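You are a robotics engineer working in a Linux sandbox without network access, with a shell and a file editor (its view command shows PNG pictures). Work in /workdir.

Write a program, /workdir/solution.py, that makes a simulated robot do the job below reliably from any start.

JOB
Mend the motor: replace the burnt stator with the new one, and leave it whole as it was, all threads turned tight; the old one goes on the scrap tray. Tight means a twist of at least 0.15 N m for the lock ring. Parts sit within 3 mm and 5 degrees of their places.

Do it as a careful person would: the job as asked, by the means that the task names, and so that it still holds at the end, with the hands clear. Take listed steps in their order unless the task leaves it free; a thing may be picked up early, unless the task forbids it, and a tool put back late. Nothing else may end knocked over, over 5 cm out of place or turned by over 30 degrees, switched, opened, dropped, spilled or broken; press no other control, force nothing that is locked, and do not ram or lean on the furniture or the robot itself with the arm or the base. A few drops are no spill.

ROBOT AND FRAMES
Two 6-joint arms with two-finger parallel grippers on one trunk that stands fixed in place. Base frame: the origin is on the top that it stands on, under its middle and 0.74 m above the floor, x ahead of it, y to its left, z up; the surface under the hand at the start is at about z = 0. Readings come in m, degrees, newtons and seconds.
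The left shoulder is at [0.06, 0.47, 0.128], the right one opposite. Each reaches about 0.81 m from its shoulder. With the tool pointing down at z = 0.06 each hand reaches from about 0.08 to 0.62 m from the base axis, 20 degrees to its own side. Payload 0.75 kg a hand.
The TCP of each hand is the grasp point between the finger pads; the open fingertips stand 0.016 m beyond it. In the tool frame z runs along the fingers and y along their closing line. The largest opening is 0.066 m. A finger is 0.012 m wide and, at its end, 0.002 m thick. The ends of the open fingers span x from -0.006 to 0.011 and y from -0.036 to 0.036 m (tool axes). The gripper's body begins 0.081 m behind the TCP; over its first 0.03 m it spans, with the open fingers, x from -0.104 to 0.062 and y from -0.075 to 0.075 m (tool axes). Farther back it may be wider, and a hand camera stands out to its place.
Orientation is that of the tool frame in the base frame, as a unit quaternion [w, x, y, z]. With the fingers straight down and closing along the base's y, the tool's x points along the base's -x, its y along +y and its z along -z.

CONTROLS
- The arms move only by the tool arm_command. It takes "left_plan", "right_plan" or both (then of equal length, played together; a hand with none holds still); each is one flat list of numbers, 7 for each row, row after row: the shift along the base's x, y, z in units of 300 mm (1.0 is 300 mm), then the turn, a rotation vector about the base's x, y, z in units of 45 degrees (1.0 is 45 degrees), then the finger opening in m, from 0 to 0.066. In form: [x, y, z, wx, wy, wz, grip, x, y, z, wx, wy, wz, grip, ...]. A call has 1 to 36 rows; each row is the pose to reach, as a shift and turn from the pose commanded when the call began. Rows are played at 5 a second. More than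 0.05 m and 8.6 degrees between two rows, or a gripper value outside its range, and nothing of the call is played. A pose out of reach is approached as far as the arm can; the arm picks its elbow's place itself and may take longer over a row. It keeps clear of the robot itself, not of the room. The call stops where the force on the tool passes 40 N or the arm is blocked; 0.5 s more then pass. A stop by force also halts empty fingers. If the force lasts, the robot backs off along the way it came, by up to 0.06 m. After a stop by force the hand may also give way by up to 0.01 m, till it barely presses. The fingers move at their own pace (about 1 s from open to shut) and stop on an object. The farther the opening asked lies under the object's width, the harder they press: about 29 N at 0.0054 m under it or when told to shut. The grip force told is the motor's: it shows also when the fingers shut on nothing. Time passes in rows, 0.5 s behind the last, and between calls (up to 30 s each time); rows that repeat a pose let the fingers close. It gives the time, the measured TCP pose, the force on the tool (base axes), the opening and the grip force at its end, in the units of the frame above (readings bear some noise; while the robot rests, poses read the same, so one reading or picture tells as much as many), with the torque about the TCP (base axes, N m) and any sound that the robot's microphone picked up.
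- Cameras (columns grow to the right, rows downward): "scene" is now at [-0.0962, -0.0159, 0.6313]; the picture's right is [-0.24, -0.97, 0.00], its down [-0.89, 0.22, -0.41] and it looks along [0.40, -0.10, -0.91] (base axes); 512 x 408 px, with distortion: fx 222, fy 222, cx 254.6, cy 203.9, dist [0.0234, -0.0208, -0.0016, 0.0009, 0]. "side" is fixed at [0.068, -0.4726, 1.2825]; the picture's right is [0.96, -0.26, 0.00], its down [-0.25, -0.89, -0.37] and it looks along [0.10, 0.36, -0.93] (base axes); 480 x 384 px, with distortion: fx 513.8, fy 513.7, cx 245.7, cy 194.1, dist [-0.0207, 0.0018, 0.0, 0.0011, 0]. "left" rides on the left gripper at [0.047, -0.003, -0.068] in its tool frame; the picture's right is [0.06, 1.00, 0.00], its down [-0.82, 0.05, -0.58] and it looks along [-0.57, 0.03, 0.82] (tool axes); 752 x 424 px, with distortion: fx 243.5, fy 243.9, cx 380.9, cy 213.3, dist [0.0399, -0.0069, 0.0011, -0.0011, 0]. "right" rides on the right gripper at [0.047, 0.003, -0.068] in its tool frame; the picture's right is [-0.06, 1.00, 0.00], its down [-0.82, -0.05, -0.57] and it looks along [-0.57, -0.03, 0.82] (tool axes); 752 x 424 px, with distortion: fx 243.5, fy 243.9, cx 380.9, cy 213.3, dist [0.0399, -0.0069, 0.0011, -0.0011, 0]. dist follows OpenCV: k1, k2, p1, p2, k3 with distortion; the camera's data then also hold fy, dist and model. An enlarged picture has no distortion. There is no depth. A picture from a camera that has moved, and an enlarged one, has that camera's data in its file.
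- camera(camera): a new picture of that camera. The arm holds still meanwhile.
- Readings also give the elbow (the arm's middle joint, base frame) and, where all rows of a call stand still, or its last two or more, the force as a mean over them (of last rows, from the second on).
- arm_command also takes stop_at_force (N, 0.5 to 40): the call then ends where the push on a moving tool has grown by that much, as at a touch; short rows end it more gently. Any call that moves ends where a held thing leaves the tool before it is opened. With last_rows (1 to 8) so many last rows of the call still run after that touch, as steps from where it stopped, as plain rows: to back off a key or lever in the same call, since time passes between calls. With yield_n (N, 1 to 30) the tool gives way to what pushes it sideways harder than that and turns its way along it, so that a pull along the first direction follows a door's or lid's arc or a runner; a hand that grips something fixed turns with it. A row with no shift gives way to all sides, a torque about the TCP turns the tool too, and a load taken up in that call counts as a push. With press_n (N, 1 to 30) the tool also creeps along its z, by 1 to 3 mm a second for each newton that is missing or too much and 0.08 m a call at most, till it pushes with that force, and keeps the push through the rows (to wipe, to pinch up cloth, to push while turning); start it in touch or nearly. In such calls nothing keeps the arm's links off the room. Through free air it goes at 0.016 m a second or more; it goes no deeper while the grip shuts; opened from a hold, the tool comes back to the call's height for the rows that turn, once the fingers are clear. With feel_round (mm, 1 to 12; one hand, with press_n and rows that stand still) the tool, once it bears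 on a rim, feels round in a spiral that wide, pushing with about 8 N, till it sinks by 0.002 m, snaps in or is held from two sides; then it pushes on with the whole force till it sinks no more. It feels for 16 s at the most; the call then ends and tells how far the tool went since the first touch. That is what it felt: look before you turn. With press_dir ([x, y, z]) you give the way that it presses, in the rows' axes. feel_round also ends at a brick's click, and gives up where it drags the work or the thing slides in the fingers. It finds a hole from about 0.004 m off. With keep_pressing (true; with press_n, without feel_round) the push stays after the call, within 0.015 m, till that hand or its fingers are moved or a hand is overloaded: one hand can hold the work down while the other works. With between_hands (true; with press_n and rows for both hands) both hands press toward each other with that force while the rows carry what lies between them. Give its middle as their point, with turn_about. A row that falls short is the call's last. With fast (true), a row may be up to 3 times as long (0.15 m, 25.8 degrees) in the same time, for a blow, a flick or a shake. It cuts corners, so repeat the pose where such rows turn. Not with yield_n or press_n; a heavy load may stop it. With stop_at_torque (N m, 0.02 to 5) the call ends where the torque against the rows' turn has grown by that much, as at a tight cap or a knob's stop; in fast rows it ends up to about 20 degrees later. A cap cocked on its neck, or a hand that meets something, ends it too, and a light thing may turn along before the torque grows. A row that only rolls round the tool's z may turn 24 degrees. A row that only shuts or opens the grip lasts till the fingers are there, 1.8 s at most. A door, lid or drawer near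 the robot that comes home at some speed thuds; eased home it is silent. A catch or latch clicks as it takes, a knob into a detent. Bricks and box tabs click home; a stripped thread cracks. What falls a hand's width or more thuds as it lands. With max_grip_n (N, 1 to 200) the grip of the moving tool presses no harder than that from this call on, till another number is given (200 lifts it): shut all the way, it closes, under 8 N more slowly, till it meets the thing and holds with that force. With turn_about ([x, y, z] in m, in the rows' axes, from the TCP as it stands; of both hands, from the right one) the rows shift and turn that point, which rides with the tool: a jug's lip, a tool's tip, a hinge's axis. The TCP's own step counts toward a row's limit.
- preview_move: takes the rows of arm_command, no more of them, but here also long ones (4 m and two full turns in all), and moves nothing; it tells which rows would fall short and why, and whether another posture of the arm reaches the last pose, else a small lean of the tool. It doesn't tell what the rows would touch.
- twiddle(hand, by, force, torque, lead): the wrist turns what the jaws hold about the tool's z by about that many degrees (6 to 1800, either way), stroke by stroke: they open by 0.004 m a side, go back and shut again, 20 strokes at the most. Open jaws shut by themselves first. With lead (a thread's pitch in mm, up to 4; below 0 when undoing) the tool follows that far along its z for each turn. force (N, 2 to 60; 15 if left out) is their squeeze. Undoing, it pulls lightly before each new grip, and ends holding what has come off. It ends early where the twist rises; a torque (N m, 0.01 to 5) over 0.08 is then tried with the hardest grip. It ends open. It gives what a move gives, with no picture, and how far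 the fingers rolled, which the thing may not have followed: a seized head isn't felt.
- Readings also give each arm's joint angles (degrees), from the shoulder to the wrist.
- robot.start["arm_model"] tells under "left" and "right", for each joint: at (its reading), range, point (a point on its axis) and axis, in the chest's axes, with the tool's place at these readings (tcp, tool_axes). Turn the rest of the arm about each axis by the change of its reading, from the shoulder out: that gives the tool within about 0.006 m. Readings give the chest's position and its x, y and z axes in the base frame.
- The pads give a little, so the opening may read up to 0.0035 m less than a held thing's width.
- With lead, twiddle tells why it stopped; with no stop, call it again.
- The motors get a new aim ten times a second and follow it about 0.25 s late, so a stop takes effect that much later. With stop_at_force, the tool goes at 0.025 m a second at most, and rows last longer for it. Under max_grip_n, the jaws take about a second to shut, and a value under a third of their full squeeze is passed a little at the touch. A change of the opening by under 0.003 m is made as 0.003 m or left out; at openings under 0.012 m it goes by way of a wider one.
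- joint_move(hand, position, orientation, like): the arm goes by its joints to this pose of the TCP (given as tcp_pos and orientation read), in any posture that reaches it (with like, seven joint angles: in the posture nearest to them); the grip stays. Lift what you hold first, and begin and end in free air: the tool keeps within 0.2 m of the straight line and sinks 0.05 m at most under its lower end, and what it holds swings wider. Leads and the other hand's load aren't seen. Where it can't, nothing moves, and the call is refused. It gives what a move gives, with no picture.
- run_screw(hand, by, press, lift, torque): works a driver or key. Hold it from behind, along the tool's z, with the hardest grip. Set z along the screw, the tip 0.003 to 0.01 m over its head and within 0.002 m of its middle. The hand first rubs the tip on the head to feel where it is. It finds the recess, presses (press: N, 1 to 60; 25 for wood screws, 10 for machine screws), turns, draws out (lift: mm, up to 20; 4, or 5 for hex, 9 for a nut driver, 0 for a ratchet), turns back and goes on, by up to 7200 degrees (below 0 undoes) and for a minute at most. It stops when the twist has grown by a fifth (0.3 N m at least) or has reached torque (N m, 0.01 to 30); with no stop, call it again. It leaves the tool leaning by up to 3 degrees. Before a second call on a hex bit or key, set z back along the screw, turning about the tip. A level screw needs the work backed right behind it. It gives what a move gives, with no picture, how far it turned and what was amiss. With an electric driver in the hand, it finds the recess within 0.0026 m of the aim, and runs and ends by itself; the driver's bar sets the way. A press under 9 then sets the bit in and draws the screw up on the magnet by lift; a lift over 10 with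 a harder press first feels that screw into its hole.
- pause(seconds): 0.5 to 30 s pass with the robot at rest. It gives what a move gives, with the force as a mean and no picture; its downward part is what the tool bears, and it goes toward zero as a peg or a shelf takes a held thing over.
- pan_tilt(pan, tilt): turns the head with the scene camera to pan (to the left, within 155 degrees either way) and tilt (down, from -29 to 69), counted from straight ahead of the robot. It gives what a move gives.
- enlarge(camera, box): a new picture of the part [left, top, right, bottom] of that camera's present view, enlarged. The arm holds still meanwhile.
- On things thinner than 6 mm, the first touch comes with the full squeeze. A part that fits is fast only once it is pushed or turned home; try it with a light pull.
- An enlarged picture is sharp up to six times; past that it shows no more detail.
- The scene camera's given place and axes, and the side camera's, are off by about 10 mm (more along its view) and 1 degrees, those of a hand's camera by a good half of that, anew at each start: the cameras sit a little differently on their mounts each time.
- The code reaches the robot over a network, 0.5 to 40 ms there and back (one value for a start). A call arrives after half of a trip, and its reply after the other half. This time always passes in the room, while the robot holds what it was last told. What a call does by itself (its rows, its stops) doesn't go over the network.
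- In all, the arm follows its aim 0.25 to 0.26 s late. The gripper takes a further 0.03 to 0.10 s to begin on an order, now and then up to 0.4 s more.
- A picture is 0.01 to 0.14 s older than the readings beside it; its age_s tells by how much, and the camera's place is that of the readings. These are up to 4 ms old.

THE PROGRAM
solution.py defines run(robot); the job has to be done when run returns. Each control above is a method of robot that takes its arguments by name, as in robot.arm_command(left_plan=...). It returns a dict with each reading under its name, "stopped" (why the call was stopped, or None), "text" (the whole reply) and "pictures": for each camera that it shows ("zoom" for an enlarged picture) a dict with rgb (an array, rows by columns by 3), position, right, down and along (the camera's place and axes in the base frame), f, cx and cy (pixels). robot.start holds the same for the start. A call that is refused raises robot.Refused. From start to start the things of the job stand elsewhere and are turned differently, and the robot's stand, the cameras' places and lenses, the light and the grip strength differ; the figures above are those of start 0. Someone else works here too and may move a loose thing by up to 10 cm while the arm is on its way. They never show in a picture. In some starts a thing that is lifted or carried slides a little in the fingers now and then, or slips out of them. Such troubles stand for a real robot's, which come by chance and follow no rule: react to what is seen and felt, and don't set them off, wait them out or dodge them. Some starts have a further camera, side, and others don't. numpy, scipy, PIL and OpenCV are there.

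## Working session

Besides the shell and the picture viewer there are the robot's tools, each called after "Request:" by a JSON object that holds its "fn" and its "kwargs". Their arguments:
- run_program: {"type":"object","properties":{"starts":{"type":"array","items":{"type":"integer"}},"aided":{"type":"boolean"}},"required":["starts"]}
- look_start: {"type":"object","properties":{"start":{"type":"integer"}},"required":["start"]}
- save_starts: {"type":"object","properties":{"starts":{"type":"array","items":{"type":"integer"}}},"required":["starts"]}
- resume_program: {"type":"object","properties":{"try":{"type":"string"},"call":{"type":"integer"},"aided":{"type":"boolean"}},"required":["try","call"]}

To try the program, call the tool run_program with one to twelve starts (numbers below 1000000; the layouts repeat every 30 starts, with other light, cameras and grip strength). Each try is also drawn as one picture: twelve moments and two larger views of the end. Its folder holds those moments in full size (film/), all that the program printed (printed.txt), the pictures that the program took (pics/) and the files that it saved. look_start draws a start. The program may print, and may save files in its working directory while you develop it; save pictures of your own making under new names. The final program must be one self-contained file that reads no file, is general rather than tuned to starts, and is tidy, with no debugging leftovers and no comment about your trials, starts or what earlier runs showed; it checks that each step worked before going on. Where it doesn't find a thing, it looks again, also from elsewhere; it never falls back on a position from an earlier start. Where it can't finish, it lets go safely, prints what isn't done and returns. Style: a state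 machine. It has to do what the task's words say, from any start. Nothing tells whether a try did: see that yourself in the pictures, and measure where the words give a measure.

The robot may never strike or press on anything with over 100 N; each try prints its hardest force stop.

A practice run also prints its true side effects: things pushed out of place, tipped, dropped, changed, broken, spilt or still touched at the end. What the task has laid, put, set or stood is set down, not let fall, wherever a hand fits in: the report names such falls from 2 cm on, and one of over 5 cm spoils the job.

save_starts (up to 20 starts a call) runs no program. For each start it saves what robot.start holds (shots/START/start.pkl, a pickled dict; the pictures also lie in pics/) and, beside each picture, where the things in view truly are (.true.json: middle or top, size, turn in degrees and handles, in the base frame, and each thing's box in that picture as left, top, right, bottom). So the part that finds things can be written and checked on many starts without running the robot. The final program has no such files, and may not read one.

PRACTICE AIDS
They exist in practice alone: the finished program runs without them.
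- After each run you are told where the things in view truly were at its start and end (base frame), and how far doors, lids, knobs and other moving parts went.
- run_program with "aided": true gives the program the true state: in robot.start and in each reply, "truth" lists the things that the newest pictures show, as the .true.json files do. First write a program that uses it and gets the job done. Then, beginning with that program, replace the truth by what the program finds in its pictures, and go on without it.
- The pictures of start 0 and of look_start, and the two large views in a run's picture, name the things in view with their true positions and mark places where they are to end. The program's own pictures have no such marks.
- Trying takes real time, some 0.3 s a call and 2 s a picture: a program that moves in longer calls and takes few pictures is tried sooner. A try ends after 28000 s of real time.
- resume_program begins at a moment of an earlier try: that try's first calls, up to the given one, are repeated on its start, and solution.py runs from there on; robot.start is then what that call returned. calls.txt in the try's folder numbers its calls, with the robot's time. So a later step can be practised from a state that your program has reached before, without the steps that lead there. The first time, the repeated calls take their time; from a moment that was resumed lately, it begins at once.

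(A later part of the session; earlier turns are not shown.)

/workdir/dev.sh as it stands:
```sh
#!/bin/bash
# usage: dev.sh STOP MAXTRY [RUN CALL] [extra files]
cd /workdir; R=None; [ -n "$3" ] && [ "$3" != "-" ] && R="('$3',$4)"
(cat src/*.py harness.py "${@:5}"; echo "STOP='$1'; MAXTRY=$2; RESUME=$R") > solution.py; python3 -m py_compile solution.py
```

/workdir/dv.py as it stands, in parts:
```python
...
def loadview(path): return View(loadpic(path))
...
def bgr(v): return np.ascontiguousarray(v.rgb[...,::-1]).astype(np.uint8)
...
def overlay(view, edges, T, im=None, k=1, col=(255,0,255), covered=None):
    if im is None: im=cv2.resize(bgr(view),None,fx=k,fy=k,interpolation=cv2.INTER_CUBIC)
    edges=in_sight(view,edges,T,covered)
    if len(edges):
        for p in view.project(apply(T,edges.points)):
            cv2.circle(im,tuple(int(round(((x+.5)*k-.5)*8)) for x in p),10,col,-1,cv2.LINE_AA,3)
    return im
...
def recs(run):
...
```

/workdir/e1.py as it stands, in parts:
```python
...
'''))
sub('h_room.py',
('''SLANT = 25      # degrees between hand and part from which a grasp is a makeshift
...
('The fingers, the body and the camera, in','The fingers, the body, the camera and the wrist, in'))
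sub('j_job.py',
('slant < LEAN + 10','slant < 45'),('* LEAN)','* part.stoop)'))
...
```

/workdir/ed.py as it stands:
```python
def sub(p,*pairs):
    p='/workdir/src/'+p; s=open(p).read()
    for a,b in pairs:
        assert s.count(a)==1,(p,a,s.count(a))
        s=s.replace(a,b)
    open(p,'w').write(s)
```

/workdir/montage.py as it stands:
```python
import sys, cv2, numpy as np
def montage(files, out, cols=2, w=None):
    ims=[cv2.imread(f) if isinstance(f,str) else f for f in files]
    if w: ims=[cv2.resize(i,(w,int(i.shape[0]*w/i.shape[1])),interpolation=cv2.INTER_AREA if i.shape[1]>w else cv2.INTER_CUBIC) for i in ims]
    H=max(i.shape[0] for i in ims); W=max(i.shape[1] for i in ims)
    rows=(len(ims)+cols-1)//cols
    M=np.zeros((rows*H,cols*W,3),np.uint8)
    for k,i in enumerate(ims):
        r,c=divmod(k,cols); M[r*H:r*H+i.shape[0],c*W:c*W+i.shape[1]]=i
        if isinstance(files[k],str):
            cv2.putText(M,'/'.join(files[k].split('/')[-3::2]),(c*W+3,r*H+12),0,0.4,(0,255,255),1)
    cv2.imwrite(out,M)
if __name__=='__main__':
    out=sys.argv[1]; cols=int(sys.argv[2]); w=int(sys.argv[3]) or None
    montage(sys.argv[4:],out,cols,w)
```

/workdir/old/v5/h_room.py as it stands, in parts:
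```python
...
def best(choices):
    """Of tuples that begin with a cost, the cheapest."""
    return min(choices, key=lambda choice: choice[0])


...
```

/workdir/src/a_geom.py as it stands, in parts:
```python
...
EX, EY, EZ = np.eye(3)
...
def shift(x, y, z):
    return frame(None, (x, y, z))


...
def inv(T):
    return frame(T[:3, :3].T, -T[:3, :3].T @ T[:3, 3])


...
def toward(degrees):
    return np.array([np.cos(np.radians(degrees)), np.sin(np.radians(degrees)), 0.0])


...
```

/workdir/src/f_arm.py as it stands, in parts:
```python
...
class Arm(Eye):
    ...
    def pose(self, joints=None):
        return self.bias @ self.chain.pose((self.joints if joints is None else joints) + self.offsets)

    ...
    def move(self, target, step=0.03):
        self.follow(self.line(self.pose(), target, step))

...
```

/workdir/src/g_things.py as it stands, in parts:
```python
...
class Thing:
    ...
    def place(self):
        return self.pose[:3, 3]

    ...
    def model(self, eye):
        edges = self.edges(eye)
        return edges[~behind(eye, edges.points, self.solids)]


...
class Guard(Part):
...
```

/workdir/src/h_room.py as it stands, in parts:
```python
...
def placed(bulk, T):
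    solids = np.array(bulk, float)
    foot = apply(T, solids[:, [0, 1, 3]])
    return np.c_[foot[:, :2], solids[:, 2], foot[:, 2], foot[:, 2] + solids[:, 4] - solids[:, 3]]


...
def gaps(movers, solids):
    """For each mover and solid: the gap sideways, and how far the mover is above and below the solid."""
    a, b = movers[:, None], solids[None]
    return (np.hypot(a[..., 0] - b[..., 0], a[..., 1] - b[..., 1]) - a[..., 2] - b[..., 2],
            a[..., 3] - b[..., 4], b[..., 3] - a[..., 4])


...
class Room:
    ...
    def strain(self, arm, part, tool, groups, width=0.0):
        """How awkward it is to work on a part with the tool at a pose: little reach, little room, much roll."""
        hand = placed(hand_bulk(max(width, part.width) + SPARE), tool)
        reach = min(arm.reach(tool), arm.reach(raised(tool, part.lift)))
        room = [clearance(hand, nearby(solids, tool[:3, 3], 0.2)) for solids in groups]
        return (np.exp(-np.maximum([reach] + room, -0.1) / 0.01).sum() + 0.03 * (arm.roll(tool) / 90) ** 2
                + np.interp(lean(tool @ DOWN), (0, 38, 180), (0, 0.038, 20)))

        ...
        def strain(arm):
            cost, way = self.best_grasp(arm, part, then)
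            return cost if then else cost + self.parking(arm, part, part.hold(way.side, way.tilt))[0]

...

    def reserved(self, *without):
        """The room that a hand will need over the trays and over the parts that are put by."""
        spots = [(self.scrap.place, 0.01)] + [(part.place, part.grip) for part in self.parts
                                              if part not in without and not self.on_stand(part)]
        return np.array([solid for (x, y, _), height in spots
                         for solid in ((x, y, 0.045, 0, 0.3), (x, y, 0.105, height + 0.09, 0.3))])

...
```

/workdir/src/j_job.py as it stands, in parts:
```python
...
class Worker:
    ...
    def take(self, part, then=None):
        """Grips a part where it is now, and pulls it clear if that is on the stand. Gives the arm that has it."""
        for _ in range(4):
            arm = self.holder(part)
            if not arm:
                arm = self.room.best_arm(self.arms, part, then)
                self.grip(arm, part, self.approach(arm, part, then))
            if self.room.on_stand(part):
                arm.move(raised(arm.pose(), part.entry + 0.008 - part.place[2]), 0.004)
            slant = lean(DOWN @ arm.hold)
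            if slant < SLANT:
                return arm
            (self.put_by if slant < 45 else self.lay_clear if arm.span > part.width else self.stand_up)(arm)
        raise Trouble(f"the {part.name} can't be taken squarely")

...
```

```bash
cd /workdir; grep -n "==\|guard\|Trying" runs/052_start66/log.txt | cut -c1-200 | head -90
```

```text
1:== ROTOR_OFF call 334 t=None real 0s cpu 0s
11:== RING_OFF call 369 t=533.6 real 37s cpu 6s
35:== SCRAP_STATOR call 456 t=675.0 real 158s cpu 10s
49:== FIT_STATOR call 494 t=721.4 real 207s cpu 17s
67:== RING_ON call 549 t=778.2 real 261s cpu 21s
85:== TIGHTEN call 591 t=830.9 real 303s cpu 24s
106:== ROTOR_ON call 765 t=1021.2 real 492s cpu 26s
135:== GUARD_ON call 860 t=1118.6 real 579s cpu 32s
137:  [867] search: right False 0.16/936 shown 0.51 wire guard [ 400.8 -522.5   -1.2] yaw -53.2 moved [0. 0. 0.]
138:Trying to push the guard on: the wire guard isn't seen where it was expected.
139:== RECOVER call 867 t=1128.7 real 616s cpu 56s
141:  [878] search: right False 0.31/1872 shown 0.83 wire guard [ 400.8 -522.5   -1.2] yaw -53.2 moved [0. 0. 0.]
143:  [886] search: scene False 0.20/132 shown 0.96 wire guard [ 400.8 -522.5   -1.2] yaw -53.2 moved [0. 0. 0.]
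144:  [892] search: scene False 0.24/132 shown 0.98 wire guard [ 400.8 -522.5   -1.2] yaw -53.2 moved [0. 0. 0.]
145:  [898] search: scene False 0.25/132 shown 0.83 wire guard [ 400.8 -522.5   -1.2] yaw -53.2 moved [0. 0. 0.]
147:  [905] search: right False 0.12/1872 shown 0.77 wire guard [ 400.8 -522.5   -1.2] yaw -53.2 moved [0. 0. 0.]
149:  [911] search: right False 0.34/1872 shown 0.84 wire guard [ 400.8 -522.5   -1.2] yaw -53.2 moved [0. 0. 0.]
151:  [917] search: right False 0.10/1872 shown 0.47 wire guard [ 400.8 -522.5   -1.2] yaw -53.2 moved [0. 0. 0.]
153:  [923] search: right False 0.38/1872 shown 0.44 wire guard [ 400.8 -522.5   -1.2] yaw -53.2 moved [0. 0. 0.]
155:  [929] search: right False 0.30/1872 shown 0.49 wire guard [ 400.8 -522.5   -1.2] yaw -53.2 moved [0. 0. 0.]
158:  [938] search: left False 0.24/1872 shown 0.81 wire guard [ 400.8 -522.5   -1.2] yaw -53.2 moved [0. 0. 0.]
160:  [944] search: left False 0.22/1872 shown 0.76 wire guard [ 400.8 -522.5   -1.2] yaw -53.2 moved [0. 0. 0.]
162:  [949] search: left False 0.14/1404 shown 0.50 wire guard [ 400.8 -522.5   -1.2] yaw -53.2 moved [0. 0. 0.]
165:  [958] search: right False 0.33/1872 shown 0.81 wire guard [ 400.8 -522.5   -1.2] yaw -53.2 moved [0. 0. 0.]
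167:  [966] search: scene False 0.20/132 shown 0.94 wire guard [ 400.8 -522.5   -1.2] yaw -53.2 moved [0. 0. 0.]
168:  [972] search: scene False 0.27/132 shown 0.96 wire guard [ 400.8 -522.5   -1.2] yaw -53.2 moved [0. 0. 0.]
169:  [978] search: scene False 0.24/132 shown 0.95 wire guard [ 400.8 -522.5   -1.2] yaw -53.2 moved [0. 0. 0.]
171:  [985] search: right False 0.11/1872 shown 0.56 wire guard [ 400.8 -522.5   -1.2] yaw -53.2 moved [0. 0. 0.]
173:  [991] search: right False 0.30/1872 shown 0.84 wire guard [ 400.8 -522.5   -1.2] yaw -53.2 moved [0. 0. 0.]
175:  [997] search: right False 0.09/1872 shown 0.46 wire guard [ 400.8 -522.5   -1.2] yaw -53.2 moved [0. 0. 0.]
177:  [1003] search: right False 0.36/1872 shown 0.51 wire guard [ 400.8 -522.5   -1.2] yaw -53.2 moved [0. 0. 0.]
179:  [1009] search: right False 0.29/1872 shown 0.74 wire guard [ 400.8 -522.5   -1.2] yaw -53.2 moved [0. 0. 0.]
182:  [1018] search: left False 0.31/1872 shown 0.62 wire guard [ 400.8 -522.5   -1.2] yaw -53.2 moved [0. 0. 0.]
184:  [1024] search: left False 0.13/1872 shown 0.39 wire guard [ 400.8 -522.5   -1.2] yaw -53.2 moved [0. 0. 0.]
186:  [1028] search: left False 0.10/936 shown 0.60 wire guard [ 400.8 -522.5   -1.2] yaw -53.2 moved [0. 0. 0.]
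187:Trying to get back to a safe pose: the wire guard isn't seen anywhere.
188:== RECOVER call 1028 t=2132.9 real 2028s cpu 980s
189:== GUARD_ON call 1032 t=2165.7 real 2036s cpu 980s
192:  [1040] search: right False 0.24/936 shown 0.77 wire guard [ 400.8 -522.5   -1.2] yaw -53.2 moved [0. 0. 0.]
193:Trying to push the guard on: the wire guard isn't seen where it was expected.
194:== RECOVER call 1040 t=2174.2 real 2074s cpu 1007s
196:  [1050] search: right False 0.18/1872 shown 0.77 wire guard [ 400.8 -522.5   -1.2] yaw -53.2 moved [0. 0. 0.]
198:  [1058] search: scene False 0.21/132 shown 0.96 wire guard [ 400.8 -522.5   -1.2] yaw -53.2 moved [0. 0. 0.]
199:  [1064] search: scene False 0.27/132 shown 0.91 wire guard [ 400.8 -522.5   -1.2] yaw -53.2 moved [0. 0. 0.]
200:  [1070] search: scene False 0.20/132 shown 0.95 wire guard [ 400.8 -522.5   -1.2] yaw -53.2 moved [0. 0. 0.]
202:  [1077] search: right False 0.18/1872 shown 0.64 wire guard [ 400.8 -522.5   -1.2] yaw -53.2 moved [0. 0. 0.]
204:  [1083] search: right False 0.29/1872 shown 0.84 wire guard [ 400.8 -522.5   -1.2] yaw -53.2 moved [0. 0. 0.]
206:  [1089] search: right False 0.10/1872 shown 0.52 wire guard [ 400.8 -522.5   -1.2] yaw -53.2 moved [0. 0. 0.]
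208:  [1095] search: right False 0.38/1872 shown 0.44 wire guard [ 400.8 -522.5   -1.2] yaw -53.2 moved [0. 0. 0.]
210:  [1101] search: right False 0.28/1872 shown 0.73 wire guard [ 400.8 -522.5   -1.2] yaw -53.2 moved [0. 0. 0.]
213:  [1110] search: left False 0.45/1872 shown 0.66 wire guard [ 400.8 -522.5   -1.2] yaw -53.2 moved [0. 0. 0.]
215:  [1116] search: left False 0.23/1872 shown 0.93 wire guard [ 400.8 -522.5   -1.2] yaw -53.2 moved [0. 0. 0.]
217:  [1119] search: left False 0.08/468 shown 0.62 wire guard [ 400.8 -522.5   -1.2] yaw -53.2 moved [0. 0. 0.]
220:  [1128] search: right False 0.29/1872 shown 0.77 wire guard [ 400.8 -522.5   -1.2] yaw -53.2 moved [0. 0. 0.]
222:  [1136] search: scene False 0.20/132 shown 0.95 wire guard [ 400.8 -522.5   -1.2] yaw -53.2 moved [0. 0. 0.]
223:  [1142] search: scene False 0.26/132 shown 0.93 wire guard [ 400.8 -522.5   -1.2] yaw -53.2 moved [0. 0. 0.]
224:  [1148] search: scene False 0.25/132 shown 0.93 wire guard [ 400.8 -522.5   -1.2] yaw -53.2 moved [0. 0. 0.]
226:  [1155] search: right False 0.22/1872 shown 0.55 wire guard [ 400.8 -522.5   -1.2] yaw -53.2 moved [0. 0. 0.]
228:  [1161] search: right False 0.33/1872 shown 0.77 wire guard [ 400.8 -522.5   -1.2] yaw -53.2 moved [0. 0. 0.]
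230:  [1167] search: right False 0.09/1872 shown 0.47 wire guard [ 400.8 -522.5   -1.2] yaw -53.2 moved [0. 0. 0.]
232:  [1173] search: right False 0.37/1872 shown 0.48 wire guard [ 400.8 -522.5   -1.2] yaw -53.2 moved [0. 0. 0.]
234:  [1179] search: right False 0.30/1872 shown 0.39 wire guard [ 400.8 -522.5   -1.2] yaw -53.2 moved [0. 0. 0.]
237:  [1188] search: left False 0.47/1872 shown 0.67 wire guard [ 400.8 -522.5   -1.2] yaw -53.2 moved [0. 0. 0.]
239:  [1194] search: left False 0.14/1872 shown 0.91 wire guard [ 400.8 -522.5   -1.2] yaw -53.2 moved [0. 0. 0.]
241:  [1197] search: left False 0.08/468 shown 0.70 wire guard [ 400.8 -522.5   -1.2] yaw -53.2 moved [0. 0. 0.]
242:Trying to get back to a safe pose: the wire guard isn't seen anywhere.
243:== RECOVER call 1197 t=3159.4 real 3522s cpu 1895s
244:== GUARD_ON call 1201 t=3178.6 real 3536s cpu 1896s
247:  [1209] search: right False 0.29/936 shown 0.82 wire guard [ 400.8 -522.5   -1.2] yaw -53.2 moved [0. 0. 0.]
248:Trying to push the guard on: the wire guard isn't seen where it was expected.
249:== RECOVER call 1209 t=3185.0 real 3581s cpu 1924s
251:  [1219] search: right False 0.18/1872 shown 0.78 wire guard [ 400.8 -522.5   -1.2] yaw -53.2 moved [0. 0. 0.]
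253:  [1227] search: scene False 0.21/132 shown 0.93 wire guard [ 400.8 -522.5   -1.2] yaw -53.2 moved [0. 0. 0.]
254:  [1233] search: scene False 0.26/132 shown 0.85 wire guard [ 400.8 -522.5   -1.2] yaw -53.2 moved [0. 0. 0.]
255:  [1239] search: scene False 0.18/132 shown 0.91 wire guard [ 400.8 -522.5   -1.2] yaw -53.2 moved [0. 0. 0.]
257:  [1246] search: right False 0.12/1872 shown 0.77 wire guard [ 400.8 -522.5   -1.2] yaw -53.2 moved [0. 0. 0.]
259:  [1252] search: right False 0.33/1872 shown 0.71 wire guard [ 400.8 -522.5   -1.2] yaw -53.2 moved [0. 0. 0.]
261:  [1258] search: right False 0.08/1872 shown 0.53 wire guard [ 400.8 -522.5   -1.2] yaw -53.2 moved [0. 0. 0.]
263:  [1264] search: right False 0.37/1872 shown 0.47 wire guard [ 400.8 -522.5   -1.2] yaw -53.2 moved [0. 0. 0.]
265:  [1270] search: right False 0.15/1872 shown 0.76 wire guard [ 400.8 -522.5   -1.2] yaw -53.2 moved [0. 0. 0.]
268:  [1279] search: left False 0.31/1872 shown 0.77 wire guard [ 400.8 -522.5   -1.2] yaw -53.2 moved [0. 0. 0.]
270:  [1285] search: left False 0.39/1872 shown 0.75 wire guard [ 400.8 -522.5   -1.2] yaw -53.2 moved [0. 0. 0.]
272:  [1290] search: left False 0.15/1404 shown 0.44 wire guard [ 400.8 -522.5   -1.2] yaw -53.2 moved [0. 0. 0.]
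275:  [1299] search: right False 0.26/1872 shown 0.77 wire guard [ 400.8 -522.5   -1.2] yaw -53.2 moved [0. 0. 0.]
277:  [1307] search: scene False 0.20/132 shown 0.96 wire guard [ 400.8 -522.5   -1.2] yaw -53.2 moved [0. 0. 0.]
278:  [1313] search: scene False 0.27/132 shown 0.87 wire guard [ 400.8 -522.5   -1.2] yaw -53.2 moved [0. 0. 0.]
279:  [1319] search: scene False 0.20/132 shown 0.94 wire guard [ 400.8 -522.5   -1.2] yaw -53.2 moved [0. 0. 0.]
281:  [1326] search: right False 0.19/1872 shown 0.66 wire guard [ 400.8 -522.5   -1.2] yaw -53.2 moved [0. 0. 0.]
283:  [1332] search: right False 0.34/1872 shown 0.81 wire guard [ 400.8 -522.5   -1.2] yaw -53.2 moved [0. 0. 0.]
285:  [1338] search: right False 0.09/1872 shown 0.47 wire guard [ 400.8 -522.5   -1.2] yaw -53.2 moved [0. 0. 0.]
```

View /workdir/runs/052_start66/film.png

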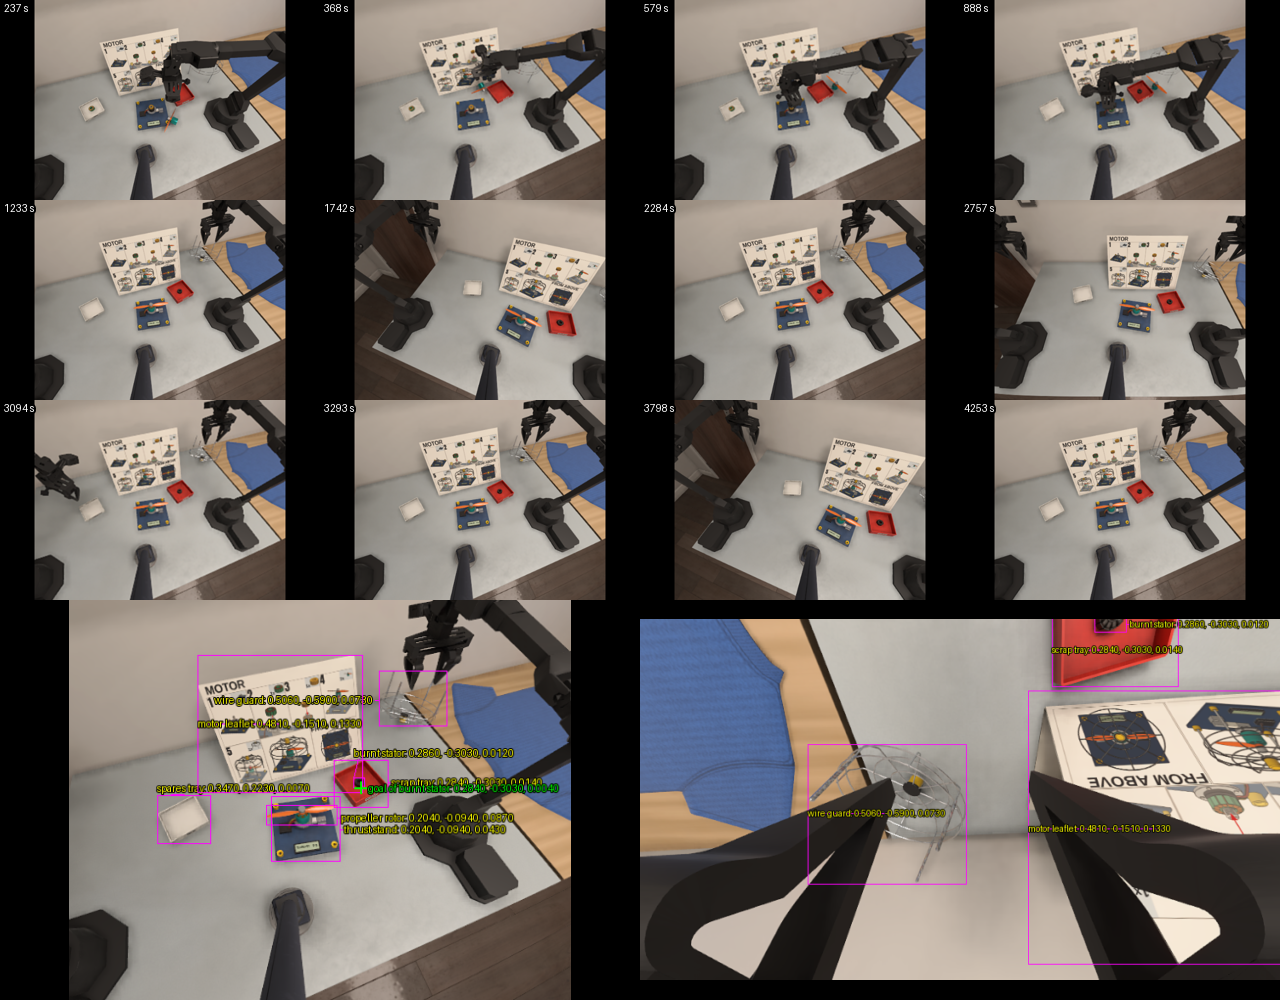

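```bash
cd /workdir && sed -n 1,137p runs/052_start66/log.txt | cut -c1-220 | grep -v "hold:\|stand:" ; grep -n "stop" runs/052_start66/calls.txt | head; sed -n 1,3p runs/052_start66/calls.txt | cut -c1-200
```

```text
== ROTOR_OFF call 334 t=None real 0s cpu 0s
  [337] fly: miss [ 0.7 -0.3 -0.6] r tip=[ 301.9 -373.9   91.7] roll=-108 lean=[ 0.5 -8. ] F=[4.5 3.9 0.2] w=0.0657
  [339] search: right True 0.79/6 shown 1.00 rotor [ 302.5 -382.9   -1. ] yaw 1.2 moved [-0.2 -8.7  2.4]
  [343] locate: True 0.80/1 shown 1.00 rotor [ 302.4 -382.7   -1. ] yaw 1.7 moved [-0.1  0.2  0. ]
  [351] grip: 270 tilt 8 w 0.018 hold [-0.6  0.6 -0.9] r tip=[ 301.8 -382.3   42.6] roll=-113 lean=[-0.5 -7.5] F=[-3.4 -1.2  0.6] w=0.0168 part=[ 302.4 -382.7   -1. ] lean 0.0 yaw 1.7
  [354] fly: miss [ 1.9  2.3 -0.5] r tip=[ 289.2 -409.8   74.1] roll=-96 lean=[-0.8 -7.5] F=[ 1.1 -0.4  2.6] w=0.0168 part=[ 289.6 -410.1   30.5] lean 0.3 yaw 14.6
  [364] feel: True 10.2:2 7.3:2 4.7:2 3.1:2 1.4:1 -0.5:4 -0.6:12
  [367] release: r tip=[ 292.5 -405.2   42.6] roll=-96 lean=[-0.4 -7.3] F=[-2.2 -0.6 -2.2] w=0.0168 part=[ 292.7 -405.8   -0.5] lean 0.2 yaw 15.3
  [369] locate: True 0.93/1 shown 1.00 rotor [ 292.4 -406.5   -1.1] yaw 16.8 moved [-0.3 -0.7 -0.6]
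== RING_OFF call 369 t=533.6 real 37s cpu 6s
  [372] fly: miss [-3.2  3.6  3.3] r tip=[212.8 -91.5 125.9] roll=-2 lean=[1.7 2.5] F=[-1.7 -6.  -2.1] w=0.0657
  [377] locate: True 0.91/1 shown 1.00 lock ring [209.6 -87.9  77.2] yaw -10.3 moved [0. 0. 0.]
  [383] grip: -71 tilt 0 w 0.024 hold [-0.6  0.4  0.1] r tip=[209.1 -87.4  79.3] roll=-150 lean=[-0.   0.4] F=[ 1.4  6.2 -0.5] w=0.0222 part=[209.6 -87.9  77.2] lean 0.0 yaw -10.3
75:-0.11/1.3 150:-0.15/1.8 225:-0.12/1.7 300:-0.08/0.8   [389] release: r tip=[209.  -87.3  80.5] roll=149 lean=[1.  0.5] F=[ 1.   6.2 -0.5] w=0.0222 part=[208.9 -88.1  78.5] lean 1.1 yaw -70.3
  [394] locate: True 0.96/1 shown 1.00 lock ring [209.6 -87.9  78.2] yaw -70.2 moved [ 0.8  0.1 -0.3]
  [398] grip: -11 tilt 0 w 0.024 hold [-0.4  0.2 -0.7] r tip=[209.4 -87.6  79.5] roll=-150 lean=[ 0.  -0.2] F=[-1.6 -6.3 -0.1] w=0.0222 part=[209.6 -87.9  78.2] lean 0.0 yaw -70.2
75:-0.11/0.9 150:-0.13/1.8 225:-0.17/1.6 300:-0.08/0.9   [404] release: r tip=[208.9 -87.4  80.5] roll=149 lean=[ 1.8 -0.3] F=[1.2 5.  1.1] w=0.0222 part=[208.7 -87.8  79.2] lean 1.8 yaw -130.1
  [409] locate: True 0.97/1 shown 1.00 lock ring [209.6 -87.9  79. ] yaw -130.1 moved [ 0.9 -0.1 -0.1]
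  [413] grip: 49 tilt 0 w 0.024 hold [-1.4  0.3  0.1] r tip=[209.1 -86.6  81.1] roll=-150 lean=[ 0.2 -0.1] F=[-1.4 -4.6 -0.4] w=0.0222 part=[209.6 -87.9  79. ] lean 0.0 yaw -130.1
75:-0.08/1.2 150:-0.15/2.0 225:-0.13/1.9 300:-0.12/0.9   [419] release: r tip=[209.6 -86.7  82.3] roll=149 lean=[1.9 0.2] F=[1.8 6.2 1. ] w=0.0222 part=[208.7 -87.8  80.2] lean 1.7 yaw 169.6
  [424] locate: True 0.96/1 shown 1.00 lock ring [209.6 -87.9  79.9] yaw 169.6 moved [ 0.9 -0.1 -0.3]
  [428] grip: -251 tilt 0 w 0.024 hold [ 0.3  0.4 -1. ] r tip=[209.3 -88.3  80.9] roll=-150 lean=[ 0.5 -0.2] F=[-1.  -6.5  0. ] w=0.0222 part=[209.6 -87.9  79.9] lean 0.0 yaw 169.6
75:-0.08/1.2 150:-0.13/2.0 225:-0.06/1.5 300:-0.09/1.0   [436] feel: False 81.6:-2 82.4:-4 84.5:-4 85.9:-4
  [439] fly: miss [1.4 0.  5.2] r tip=[193.6  32.5  25.8] roll=-0 lean=[0.3 0.2] F=[ 2.3 12.3 -2. ] w=0.0222 part=[193.1  32.3  24.8] lean 0.5 yaw -34.7
  [451] feel: True 17.1:2 14.5:2 12.2:2 10.1:2 8.2:2 7.2:2 3.6:1 1.8:2 1.0:6
  [454] release: r tip=[195.1  34.1   2.8] roll=1 lean=[2.2 0.8] F=[-0.3  1.  -2.3] w=0.0222 part=[195.2  33.8   1.3] lean 1.1 yaw -34.2
  [456] locate: True 0.98/1 shown 1.00 lock ring [195.8  33.3   0.6] yaw -34.2 moved [ 0.6 -0.5 -0.7]
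== SCRAP_STATOR call 456 t=675.0 real 158s cpu 10s
  [459] fly: miss [ -0.5  -1.6 -10.1] r tip=[210.1 -86.3 127.3] roll=-4 lean=[-0.4 -0.9] F=[1.3 7.2 0.1] w=0.066
  [469] grip: 75 tilt 0 w 0.0305 hold [-1.3 -0.3 -0.5] r tip=[208.8 -88.9  66.7] roll=-4 lean=[0.2 0.4] F=[-2.7 -5.1  0.3] w=0.0291 part=[209.6 -87.9  62.2] lean 0.0 yaw -10.3
  [472] fly: miss [ 1.6  0.8 -9.2] r tip=[ 243.  -311.6  139.2] roll=-0 lean=[-0.  -0.8] F=[ 3.   2.2 -0.4] w=0.0291 part=[ 244.3 -310.9  134.7] lean 1.2 yaw -34.1
  [473] search: right True 0.91/33 shown 0.72 scrap tray [ 295.7 -297.3    0. ] yaw 10.8 moved [28.4 -6.1  0. ]
  [475] fly: miss [-1.6 -1.6 -2.6] r tip=[ 273.1 -313.4  132.6] roll=-0 lean=[ 0.2 -0.4] F=[3.7 4.8 0.4] w=0.0291 part=[ 274.4 -312.9  128.1] lean 0.8 yaw -39.0
  [477] search: right True 0.99/33 shown 0.68 scrap tray [ 292.  -297.7    0. ] yaw 10.7 moved [-3.7 -0.4  0. ]
  [479] fly: miss [0.6 0.4 1. ] r tip=[ 291.1 -299.4   67.5] roll=53 lean=[0.2 0.3] F=[3.4 0.8 2. ] w=0.0291 part=[ 291.4 -298.1   63. ] lean 0.1 yaw 15.2
  [489] feel: True 14.8:1 13.1:3 10.9:3 9.0:2 7.9:3 5.5:2 5.0:7
  [492] release: r tip=[ 292.4 -298.4    9.3] roll=53 lean=[0.3 0.5] F=[-4.3 -3.5  2.9] w=0.0291 part=[ 292.4 -296.7    5. ] lean 0.1 yaw 15.2
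  [494] locate: True 0.99/1 shown 1.00 burnt stator [ 292.6 -296.8    5.2] yaw 15.2 moved [ 0.1 -0.1  0.3]
== FIT_STATOR call 494 t=721.4 real 207s cpu 17s
  [497] fly: miss [-3.8 -3.9  1.6] r tip=[ 373.7 -466.   248.4] roll=-1 lean=[-1.5  1. ] F=[-6.  -0.1 -4.8] w=0.0441
  [499] fly: miss [-0.1 -0.2  0.3] l tip=[354.6 230.2  56.3] roll=-52 lean=[ -0. -20.] F=[1.2 1.3 3.2] w=0.066
  [501] search: left True 0.91/6 shown 1.00 new stator [349.  230.9   5.7] yaw 16.9 <true -3 bel -3> moved [-5.5  1.   4.1]
  [505] locate: True 0.84/1 shown 1.00 new stator [348.9 230.8   5.4] yaw 16.3 <true -3 bel -3> moved [-0.  -0.1 -0.3]
  [510] grip: 270 tilt 20 w 0.0305 hold [ 0.6  0.1 -0.2] l tip=[349.  230.2  10.4] roll=-41 lean=[  0.5 -20.1] F=[ 4.6 -2.3  0.8] w=0.0297 part=[348.9 230.8   5.4] lean 0.0 yaw 16.3
  [514] fly: miss [ 0.8  1.3 -0.3] l tip=[208.6 -89.8 112.5] roll=-28 lean=[  0.6 -20.3] F=[ 2.7 -7.4  1. ] w=0.0297 part=[208.9 -89.2 107.5] lean 0.2 yaw -10.6
  [530] enter: True (-0.5,-0.4,3.8)1 (0.7,-0.4,3.3)2 (-0.9,-0.4,3.1)2 (0.6,0.2,1.0)2 (-0.7,-0.1,-1.1)1 (-0.2,0.6,-5.4)2
  [544] feel: True 80.5:1 79.2:1 79.1:0 77.9:3 75.2:2 73.4:1 71.2:2 69.4:2 68.1:3 65.2:3 63.8:2 62.3:6 62.3:7 62.3:10
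  [547] release: l tip=[209.3 -88.4  69.1] roll=-28 lean=[  1.  -19.6] F=[-0.7  2.5 -3.9] w=0.0297 part=[209.4 -87.8  63.9] lean 0.4 yaw -10.4
  [549] locate: True 0.69/7 shown 0.88 new stator [209.6 -87.9  62.4] yaw -10.1 <true 0 bel 0> moved [ 0.   0.  -1.5]
== RING_ON call 549 t=778.2 real 261s cpu 21s
  [553] fly: miss [ -1.3   4.1 -13.9] l tip=[371.2 466.  263.9] roll=1 lean=[ 1.2 -0.6] F=[3.6 0.5 0.6] w=0.0447
  [556] fly: miss [-1.2 -0.3  0.1] r tip=[197.   33.5  52.5] roll=-4 lean=[-0.2 -0. ] F=[0.6 2.9 1. ] w=0.066
  [558] search: right True 0.99/6 shown 1.00 lock ring [196.5  31.8   0.5] yaw -34.3 moved [ 0.7 -1.5 -0.1]
  [562] locate: True 0.94/1 shown 1.00 lock ring [196.   31.7   0.9] yaw -34.3 moved [-0.5 -0.2  0.4]
  [564] grip: 105 tilt 0 w 0.024 hold [-0.6  0.2 -1.6] r tip=[196.   31.1   1.3] roll=-4 lean=[0.1 0.1] F=[-1.4 -2.   3.1] w=0.0222 part=[196.   31.7   0.9] lean 0.0 yaw -34.3
  [567] fly: miss [-1.8  1.5 -2.6] r tip=[211.6 -90.  110.2] roll=26 lean=[-0.  -0.3] F=[1.4 0.8 2.6] w=0.0222 part=[211.4 -89.4 109.8] lean 0.5 yaw -10.2
  [583] enter: True (0.3,0.1,7.4)3 (0.2,-0.0,5.1)2 (0.2,-0.2,2.8)3 (-1.2,0.1,0.9)3 (0.7,-0.5,0.8)2 (-0.5,-0.2,-2.9)1 (0.0,-0.0,-3.5)3 (-0.0,0.3,-6.0)2
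  [586] feel: True 80.4:9 80.4:11 80.3:14
  [589] release: r tip=[209.9 -88.8  80.5] roll=26 lean=[-0.3 -0.4] F=[-1.2 -0.5 -2.8] w=0.0222 part=[209.9 -88.3  80.4] lean 0.7 yaw -10.2
  [591] locate: True 0.93/1 shown 1.00 lock ring [209.6 -87.9  80. ] yaw -10.2 moved [ 0.   0.  -0.4]
== TIGHTEN call 591 t=830.9 real 303s cpu 24s
  [594] fly: miss [-2.5  0.3  0. ] r tip=[212.1 -88.2 132. ] roll=-4 lean=[-1.2  0.2] F=[ 0.4 -1.6 -1.5] w=0.066
  [604] locate: True 0.88/1 shown 1.00 lock ring [209.6 -87.9  80.6] yaw -10.2 <true 0 bel 0> moved [0.  0.  0.6]
  [608] grip: 229 tilt 0 w 0.024 hold [-1.8  0.3  1.1] r tip=[210.9 -86.5  83.8] roll=149 lean=[0.1 0.7] F=[ 0.  -0.2  0.1] w=0.0222 part=[209.6 -87.9  80.6] lean 0.0 yaw -10.2
-10:0.03/0.1 -20:0.14/0.3 -30:0.09/0.4 -40:0.07/0.4 -50:0.10/0.7 -60:0.11/0.8 -70:0.09/0.8 -80:0.16/1.0 -90:0.08/1.1 -100:0.09/1.1 -110:0.15/1.1 -120:0.11/1.2 -130:0.19/1.4 -140:0.09/1.3 -150:0.10/1.3 -160:0.11/1.4 -170:
  [645] locate: True 0.88/1 shown 1.00 lock ring [209.6 -87.9  79.2] yaw 50.0 <true 0 bel 0> moved [-0.8  0.5 -0. ]
  [649] grip: 168 tilt 0 w 0.024 hold [-0.   0.2 -0.5] r tip=[209.5 -87.7  80.7] roll=150 lean=[-0.3 -0.1] F=[-2.7 -4.8 -1.3] w=0.0222 part=[209.6 -87.9  79.2] lean 0.0 yaw 50.0
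-10:0.09/0.2 -20:0.12/0.3 -30:0.08/0.5 -40:0.08/0.5 -50:0.09/0.6 -60:0.08/0.7 -70:0.10/0.8 -80:0.06/1.0 -90:0.11/1.1 -100:0.09/1.1 -110:0.08/1.1 -120:0.06/1.2 -130:0.09/1.2 -140:0.11/1.3 -150:0.09/1.4 -160:0.14/1.4 -170:
  [686] locate: True 0.87/1 shown 1.00 lock ring [209.6 -87.9  78.5] yaw 110.1 <true 0 bel 0> moved [-0.8  0.   0.5]
  [694] grip: 108 tilt 0 w 0.024 hold [-1.5  0.2 -0.2] r tip=[210.7 -86.8  80.3] roll=150 lean=[-0.4  0.2] F=[-2.8 -4.7 -0.5] w=0.0222 part=[209.6 -87.9  78.5] lean 0.0 yaw 110.1
-10:0.07/0.2 -20:0.10/0.2 -30:0.10/0.3 -40:0.07/0.4 -50:0.11/0.5 -60:0.07/0.7 -70:0.09/0.7 -80:0.09/0.8 -90:0.11/0.9 -100:0.05/1.1 -110:0.12/1.1 -120:0.10/1.2 -130:0.14/1.3 -140:0.11/1.4 -150:0.12/1.4 -160:0.13/1.4 -170:
  [731] locate: True 0.88/1 shown 1.00 lock ring [209.6 -87.9  77.7] yaw 170.0 <true 0 bel 0> moved [-0.8  0.1  0.8]
  [737] grip: 48 tilt 0 w 0.024 hold [-0.7  0.2  0.4] r tip=[210.1 -87.4  80.1] roll=150 lean=[-0.4 -0.2] F=[-0.9 -1.5 -0.5] w=0.0222 part=[209.6 -87.9  77.7] lean 0.0 yaw 170.0
-10:0.10/0.2 -20:0.10/0.2 -30:0.11/0.3 -40:0.07/0.3 -50:0.08/0.4 -60:0.05/0.5 -70:0.10/0.8 -80:0.10/0.9 -90:0.14/0.7 -100:0.11/0.7 -110:0.10/0.8 -120:0.10/0.8 -130:0.12/0.8 -140:0.08/0.8 -150:0.10/0.8 -160:0.13/0.8 -170:
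  [765] locate: True 0.90/1 shown 1.00 lock ring [209.6 -87.9  77.2] yaw -41.0 <true 0 bel 0> moved [0.  0.  0.1]
== ROTOR_ON call 765 t=1021.2 real 492s cpu 26s
  [769] fly: miss [-0.3 -3.3 -1.7] r tip=[ 292.7 -403.1   95.1] roll=-95 lean=[ 0.3 -8.1] F=[0.  2.  2.1] w=0.066
  [771] search: right True 0.87/6 shown 0.86 rotor [ 287.5 -466.8   -0.5] yaw 19.3 moved [ -4.8 -60.4   0.6]
  [775] fly: miss [ 1.4  0.6 -0.9] r tip=[ 286.1 -467.5   97.9] roll=76 lean=[ 0.3 35. ] F=[-1.   0.7  8.8] w=0.0657
  [777] search: right True 0.98/6 shown 1.00 rotor [ 287.4 -463.7   -0.8] yaw 18.4 moved [-0.1  3.1 -0.3]
  [781] locate: True 0.99/1 shown 1.00 rotor [ 287.2 -463.8   -0.8] yaw 17.7 moved [-0.2 -0.1  0. ]
  [783] grip: 90 tilt -35 w 0.018 hold [-0.9  0.6  2.1] r tip=[ 287.6 -463.2   46. ] roll=74 lean=[-0.3 35. ] F=[ 1.2 -0.1  3.4] w=0.0165 part=[ 287.2 -463.8   -0.8] lean 0.0 yaw 17.7
  [786] fly: miss [ 0.2 -0.7  1. ] r tip=[ 190.8 -268.5   75.8] roll=-41 lean=[-0.2 34.7] F=[0.1 0.2 2.1] w=0.0165 part=[ 190.6 -267.9   29. ] lean 0.2 yaw -93.3
  [799] feel: True 10.8:1 8.7:3 7.3:2 5.2:3 3.2:2 1.3:2 -1.1:2 -3.1:3 -4.0:4 -4.2:10
  [802] release: r tip=[ 191.6 -267.4   46.7] roll=-40 lean=[ 0.4 35. ] F=[-2.5 -0.9 -2.9] w=0.0165 part=[ 189.9 -267.2   -3.7] lean 0.6 yaw -93.2
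  [804] locate: True 0.82/1 shown 1.00 rotor [ 189.6 -267.6   -5.4] yaw -89.2 moved [-0.3 -0.4 -1.8]
  [807] fly: miss [-0.6  0.  -1.4] r tip=[ 190.2 -267.6   90.4] roll=-50 lean=[0.2 7.5] F=[ 3.9  4.  -0.3] w=0.066
  [809] search: right True 0.83/6 shown 1.00 rotor [ 190.8 -267.1   -0.7] yaw -89.9 moved [1.2 0.5 4.7]
  [813] locate: True 0.92/1 shown 1.00 rotor [ 190.8 -267.2   -0.1] yaw -89.3 moved [-0.  -0.2  0.6]
  [815] grip: 90 tilt -8 w 0.018 hold [ 0.1  0.3 -1.5] r tip=[ 190.7 -267.6   42.9] roll=-51 lean=[0.  7.9] F=[1.5 3.1 5.2] w=0.0168 part=[ 190.8 -267.2   -0.1] lean 0.0 yaw -89.3
  [818] fly: miss [-0.3 -2.3 -1. ] r tip=[209.8 -86.  149. ] roll=-75 lean=[0.  7.8] F=[1.9 8.3 0.4] w=0.0168 part=[210.  -85.7 106. ] lean 0.1 yaw -100.3
  [839] enter: True (0.3,-0.6,6.2)2 (-0.9,0.4,2.9)2 (1.4,0.3,2.0)2 (-0.9,-1.4,0.3)0 (-0.7,-1.1,0.2)0 (1.7,0.7,-0.4)4 (-0.4,0.3,-0.4)1 (-0.1,0.7,-0.8)2 (0.8,-0.5,-1.6)2 (-1.2,-0.1,-1.6)2 (-0.3,-0.6,-1.8)0 (0.2,-0.0,-4.5)2
      [855] heard: snap 'snap'
  [855] feel: True 73.7:3 72.2:3 70.6:2 68.3:3 66.2:3 64.0:3 62.1:3 61.3:5 60.9:10 60.8:13 60.7:15 60.7:18 60.7:19 60.7:21 60.1:22 59.0:23
  [858] release: r tip=[209.7 -87.9 102. ] roll=-75 lean=[0.9 8. ] F=[-1.5 -1.4 -7.7] w=0.0168 part=[209.6 -87.2  59. ] lean 0.9 yaw -100.2
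  [860] locate: True 0.90/1 shown 1.00 rotor [209.6 -87.9  60.1] yaw -100.5 moved [0.  0.  1.1]
== GUARD_ON call 860 t=1118.6 real 579s cpu 32s
  [864] fly: miss [-0.1 -4.3 -4.8] r tip=[ 400.8 -518.2  181.5] roll=1 lean=[2.5 1.6] F=[-6.2  2.3 -2.8] w=0.0657
  [867] search: right False 0.16/936 shown 0.51 wire guard [ 400.8 -522.5   -1.2] yaw -53.2 moved [0. 0. 0.]
1 1.0 s arm_command
2 2.1 s arm_command
3 4.6 s arm_command
```

```bash
cd /workdir && cat > t_x.py <<'E'
from dv import *
L=recs('runs/052_start66'); ims=[]
for l in L:
    if l['call'] in (339,369,771,777,781,867):
        v=loadview(l['files'][0]); im=bgr(v); g=Guard(); T=inv(l['cam'])@l['room']['Guard']; im=overlay(v,g.model(inv(T)[:3,3]),T); cv2.putText(im,str(l['call']),(10,30),0,1,(0,0,255),2); ims.append(im)
montage(ims,'v/a.png',2,752)
E
python3 t_x.py
```

```text
(no output)
```

View /workdir/v/a.png

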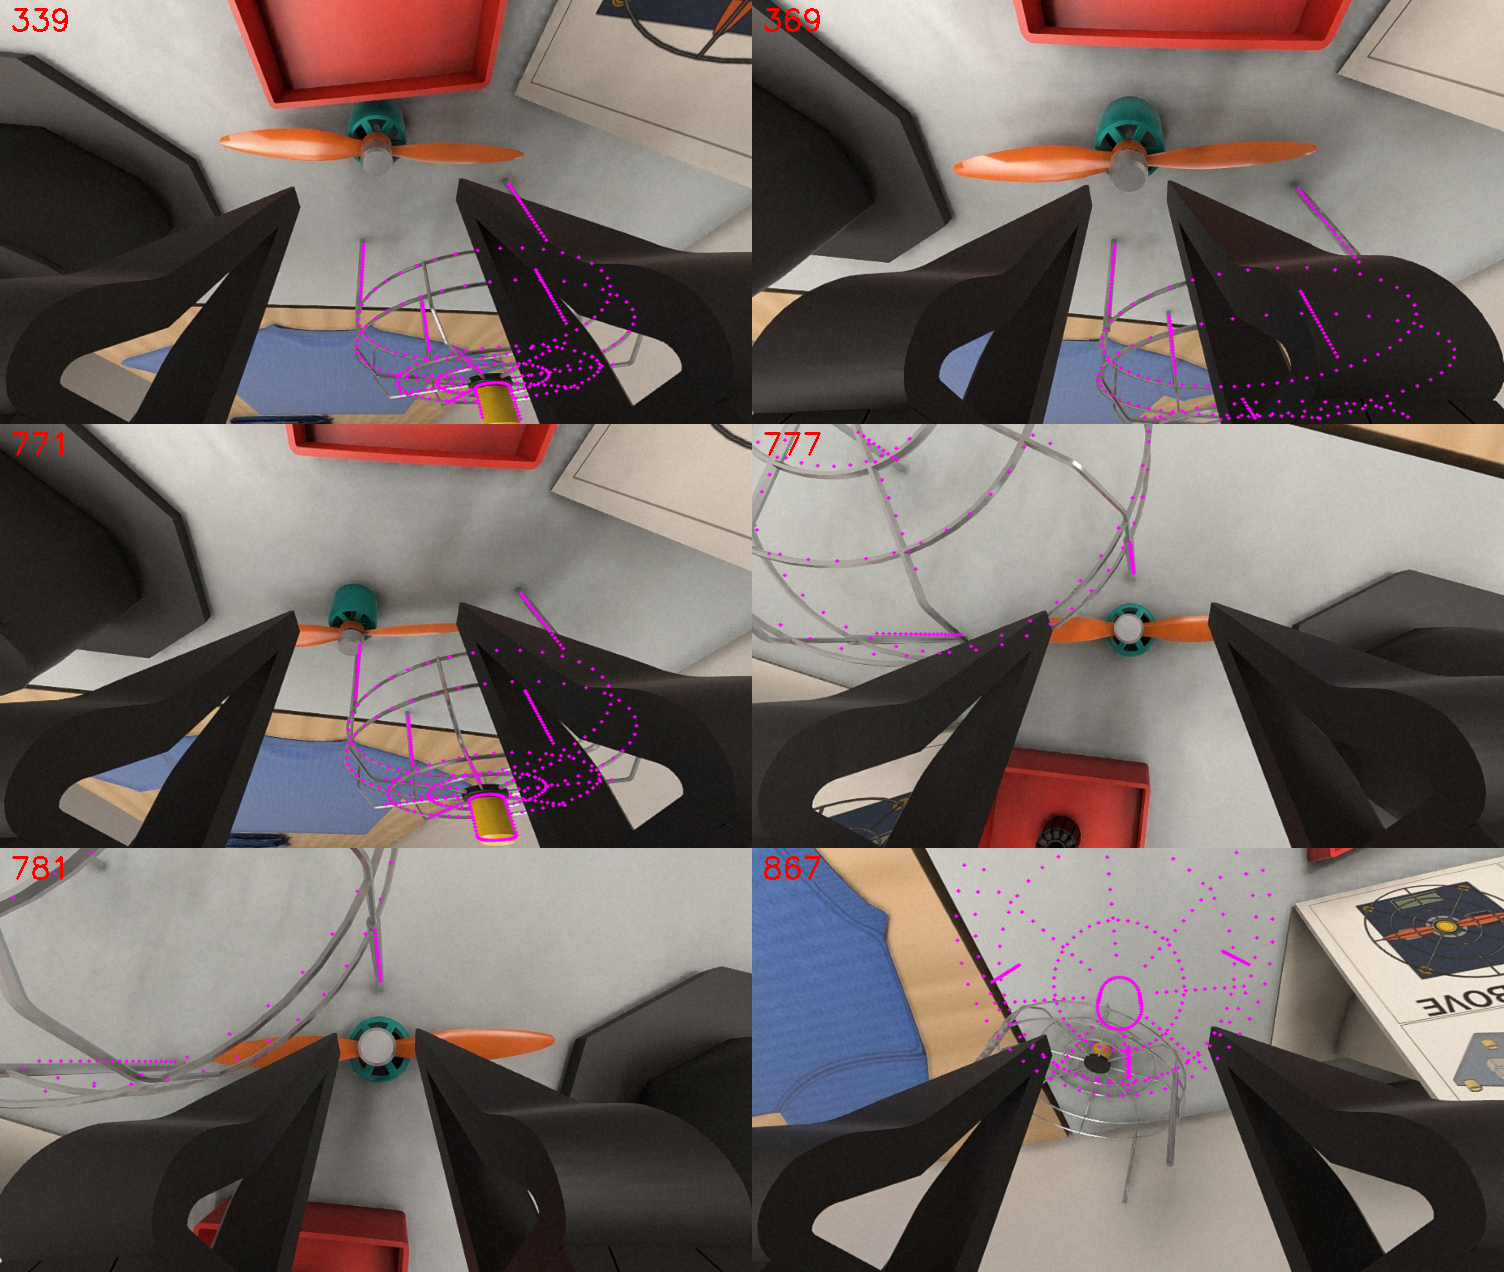

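```bash
cd /workdir && cat > t_e.py <<'E'
from ed import sub
sub('h_room.py',
("""    def reserved(self, *without):""","""    def under_guard(self, part, pose):
        \"\"\"Whether a part at a pose reaches under the guard's rim.\"\"\"
        beside = gaps(placed(part.bulk, pose), placed(Guard.bulk[:1], self.guard.pose))[0]
        return part is not self.guard and beside.min() < 0.008

    def way_out(self, arm):
        \"\"\"The tool's pose at which the part that it holds is drawn out from under the guard's rim.\"\"\"
        part, groups = arm.held, self.groups(arm.held)
        draws = [(length, shift(*length * toward(way) + 0.018 * EZ) @ arm.pose())
                 for length in np.arange(0.02, 0.23, 0.02) for way in range(0, 360, 30)]
        return best((self.strain(arm, part, tool, groups) + 20 * length, tool)
                    for length, tool in draws if not self.under_guard(part, tool @ arm.hold))[1]

    def reserved(self, *without):"""))
sub('j_job.py',
("""part.entry + 0.008 - part.place[2]), 0.004)
""","""part.entry + 0.008 - part.place[2]), 0.004)
            elif part.place[2] < 0.04 and self.room.under_guard(part, part.pose):
                arm.move(self.room.way_out(arm), 0.01)
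"""))
E
python3 t_e.py; ./dev.sh END 2 052_start66 765
```

```text
(no output)
```

Request:
{"fn": "resume_program", "kwargs": {"try": "052_start66", "call": 765, "aided": true}}

```text
start 66: the program ran to its end; ended at 1064 s after 26 calls; force stops 2, the hardest at 56 N; side effects: km guard is still touched; picture: runs/053_start66/film.png
truly, at the start (base frame, m): thrust stand middle [0.204, -0.094, 0.043], turned -100.0 degrees; new stator middle [0.347, 0.223, 0.012], turned -73.0 degrees; propeller rotor middle [0.204, -0.094, 0.087], turned -100.0 degrees; wire guard middle [0.204, -0.094, 0.085], turned -100.0 degrees; scrap tray top [0.262, -0.298, 0.004], turned -84.0 degrees; motor leaflet middle [0.476, -0.152, 0.133], turned -92.0 degrees; scrap tray middle [0.262, -0.298, 0.014], turned -84.0 degrees; spares tray middle [0.347, 0.223, 0.007], turned -73.0 degrees
truly, at the end (base frame, m): thrust stand middle [0.204, -0.094, 0.043], turned -100.0 degrees; new stator middle [0.204, -0.095, 0.069], turned -95.0 degrees; lock ring middle [0.204, -0.094, 0.08], turned -126.0 degrees; propeller rotor middle [0.281, -0.471, 0.027], turned -162.0 degrees; wire guard middle [0.378, -0.516, 0.076], turned -135.0 degrees; burnt stator middle [0.286, -0.303, 0.012], turned -75.0 degrees; scrap tray top [0.284, -0.303, 0.004], turned -79.0 degrees; scrap tray middle [0.284, -0.303, 0.014], turned -79.0 degrees; motor leaflet middle [0.481, -0.151, 0.133], turned -91.0 degrees; spares tray middle [0.347, 0.223, 0.007], turned -73.0 degrees
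Trying to push the rotor on: the right arm was stopped: stopped in row 4 (right hand): the force on the tool passed its limit at 56 N (the readings ar
Trying to push the rotor on: the right arm was stopped: stopped in row 4 (right hand): the force on the tool passed its limit at 48 N (the readings ar
!== RECOVER call 791 t=1064.4 real 54s cpu 5s
```

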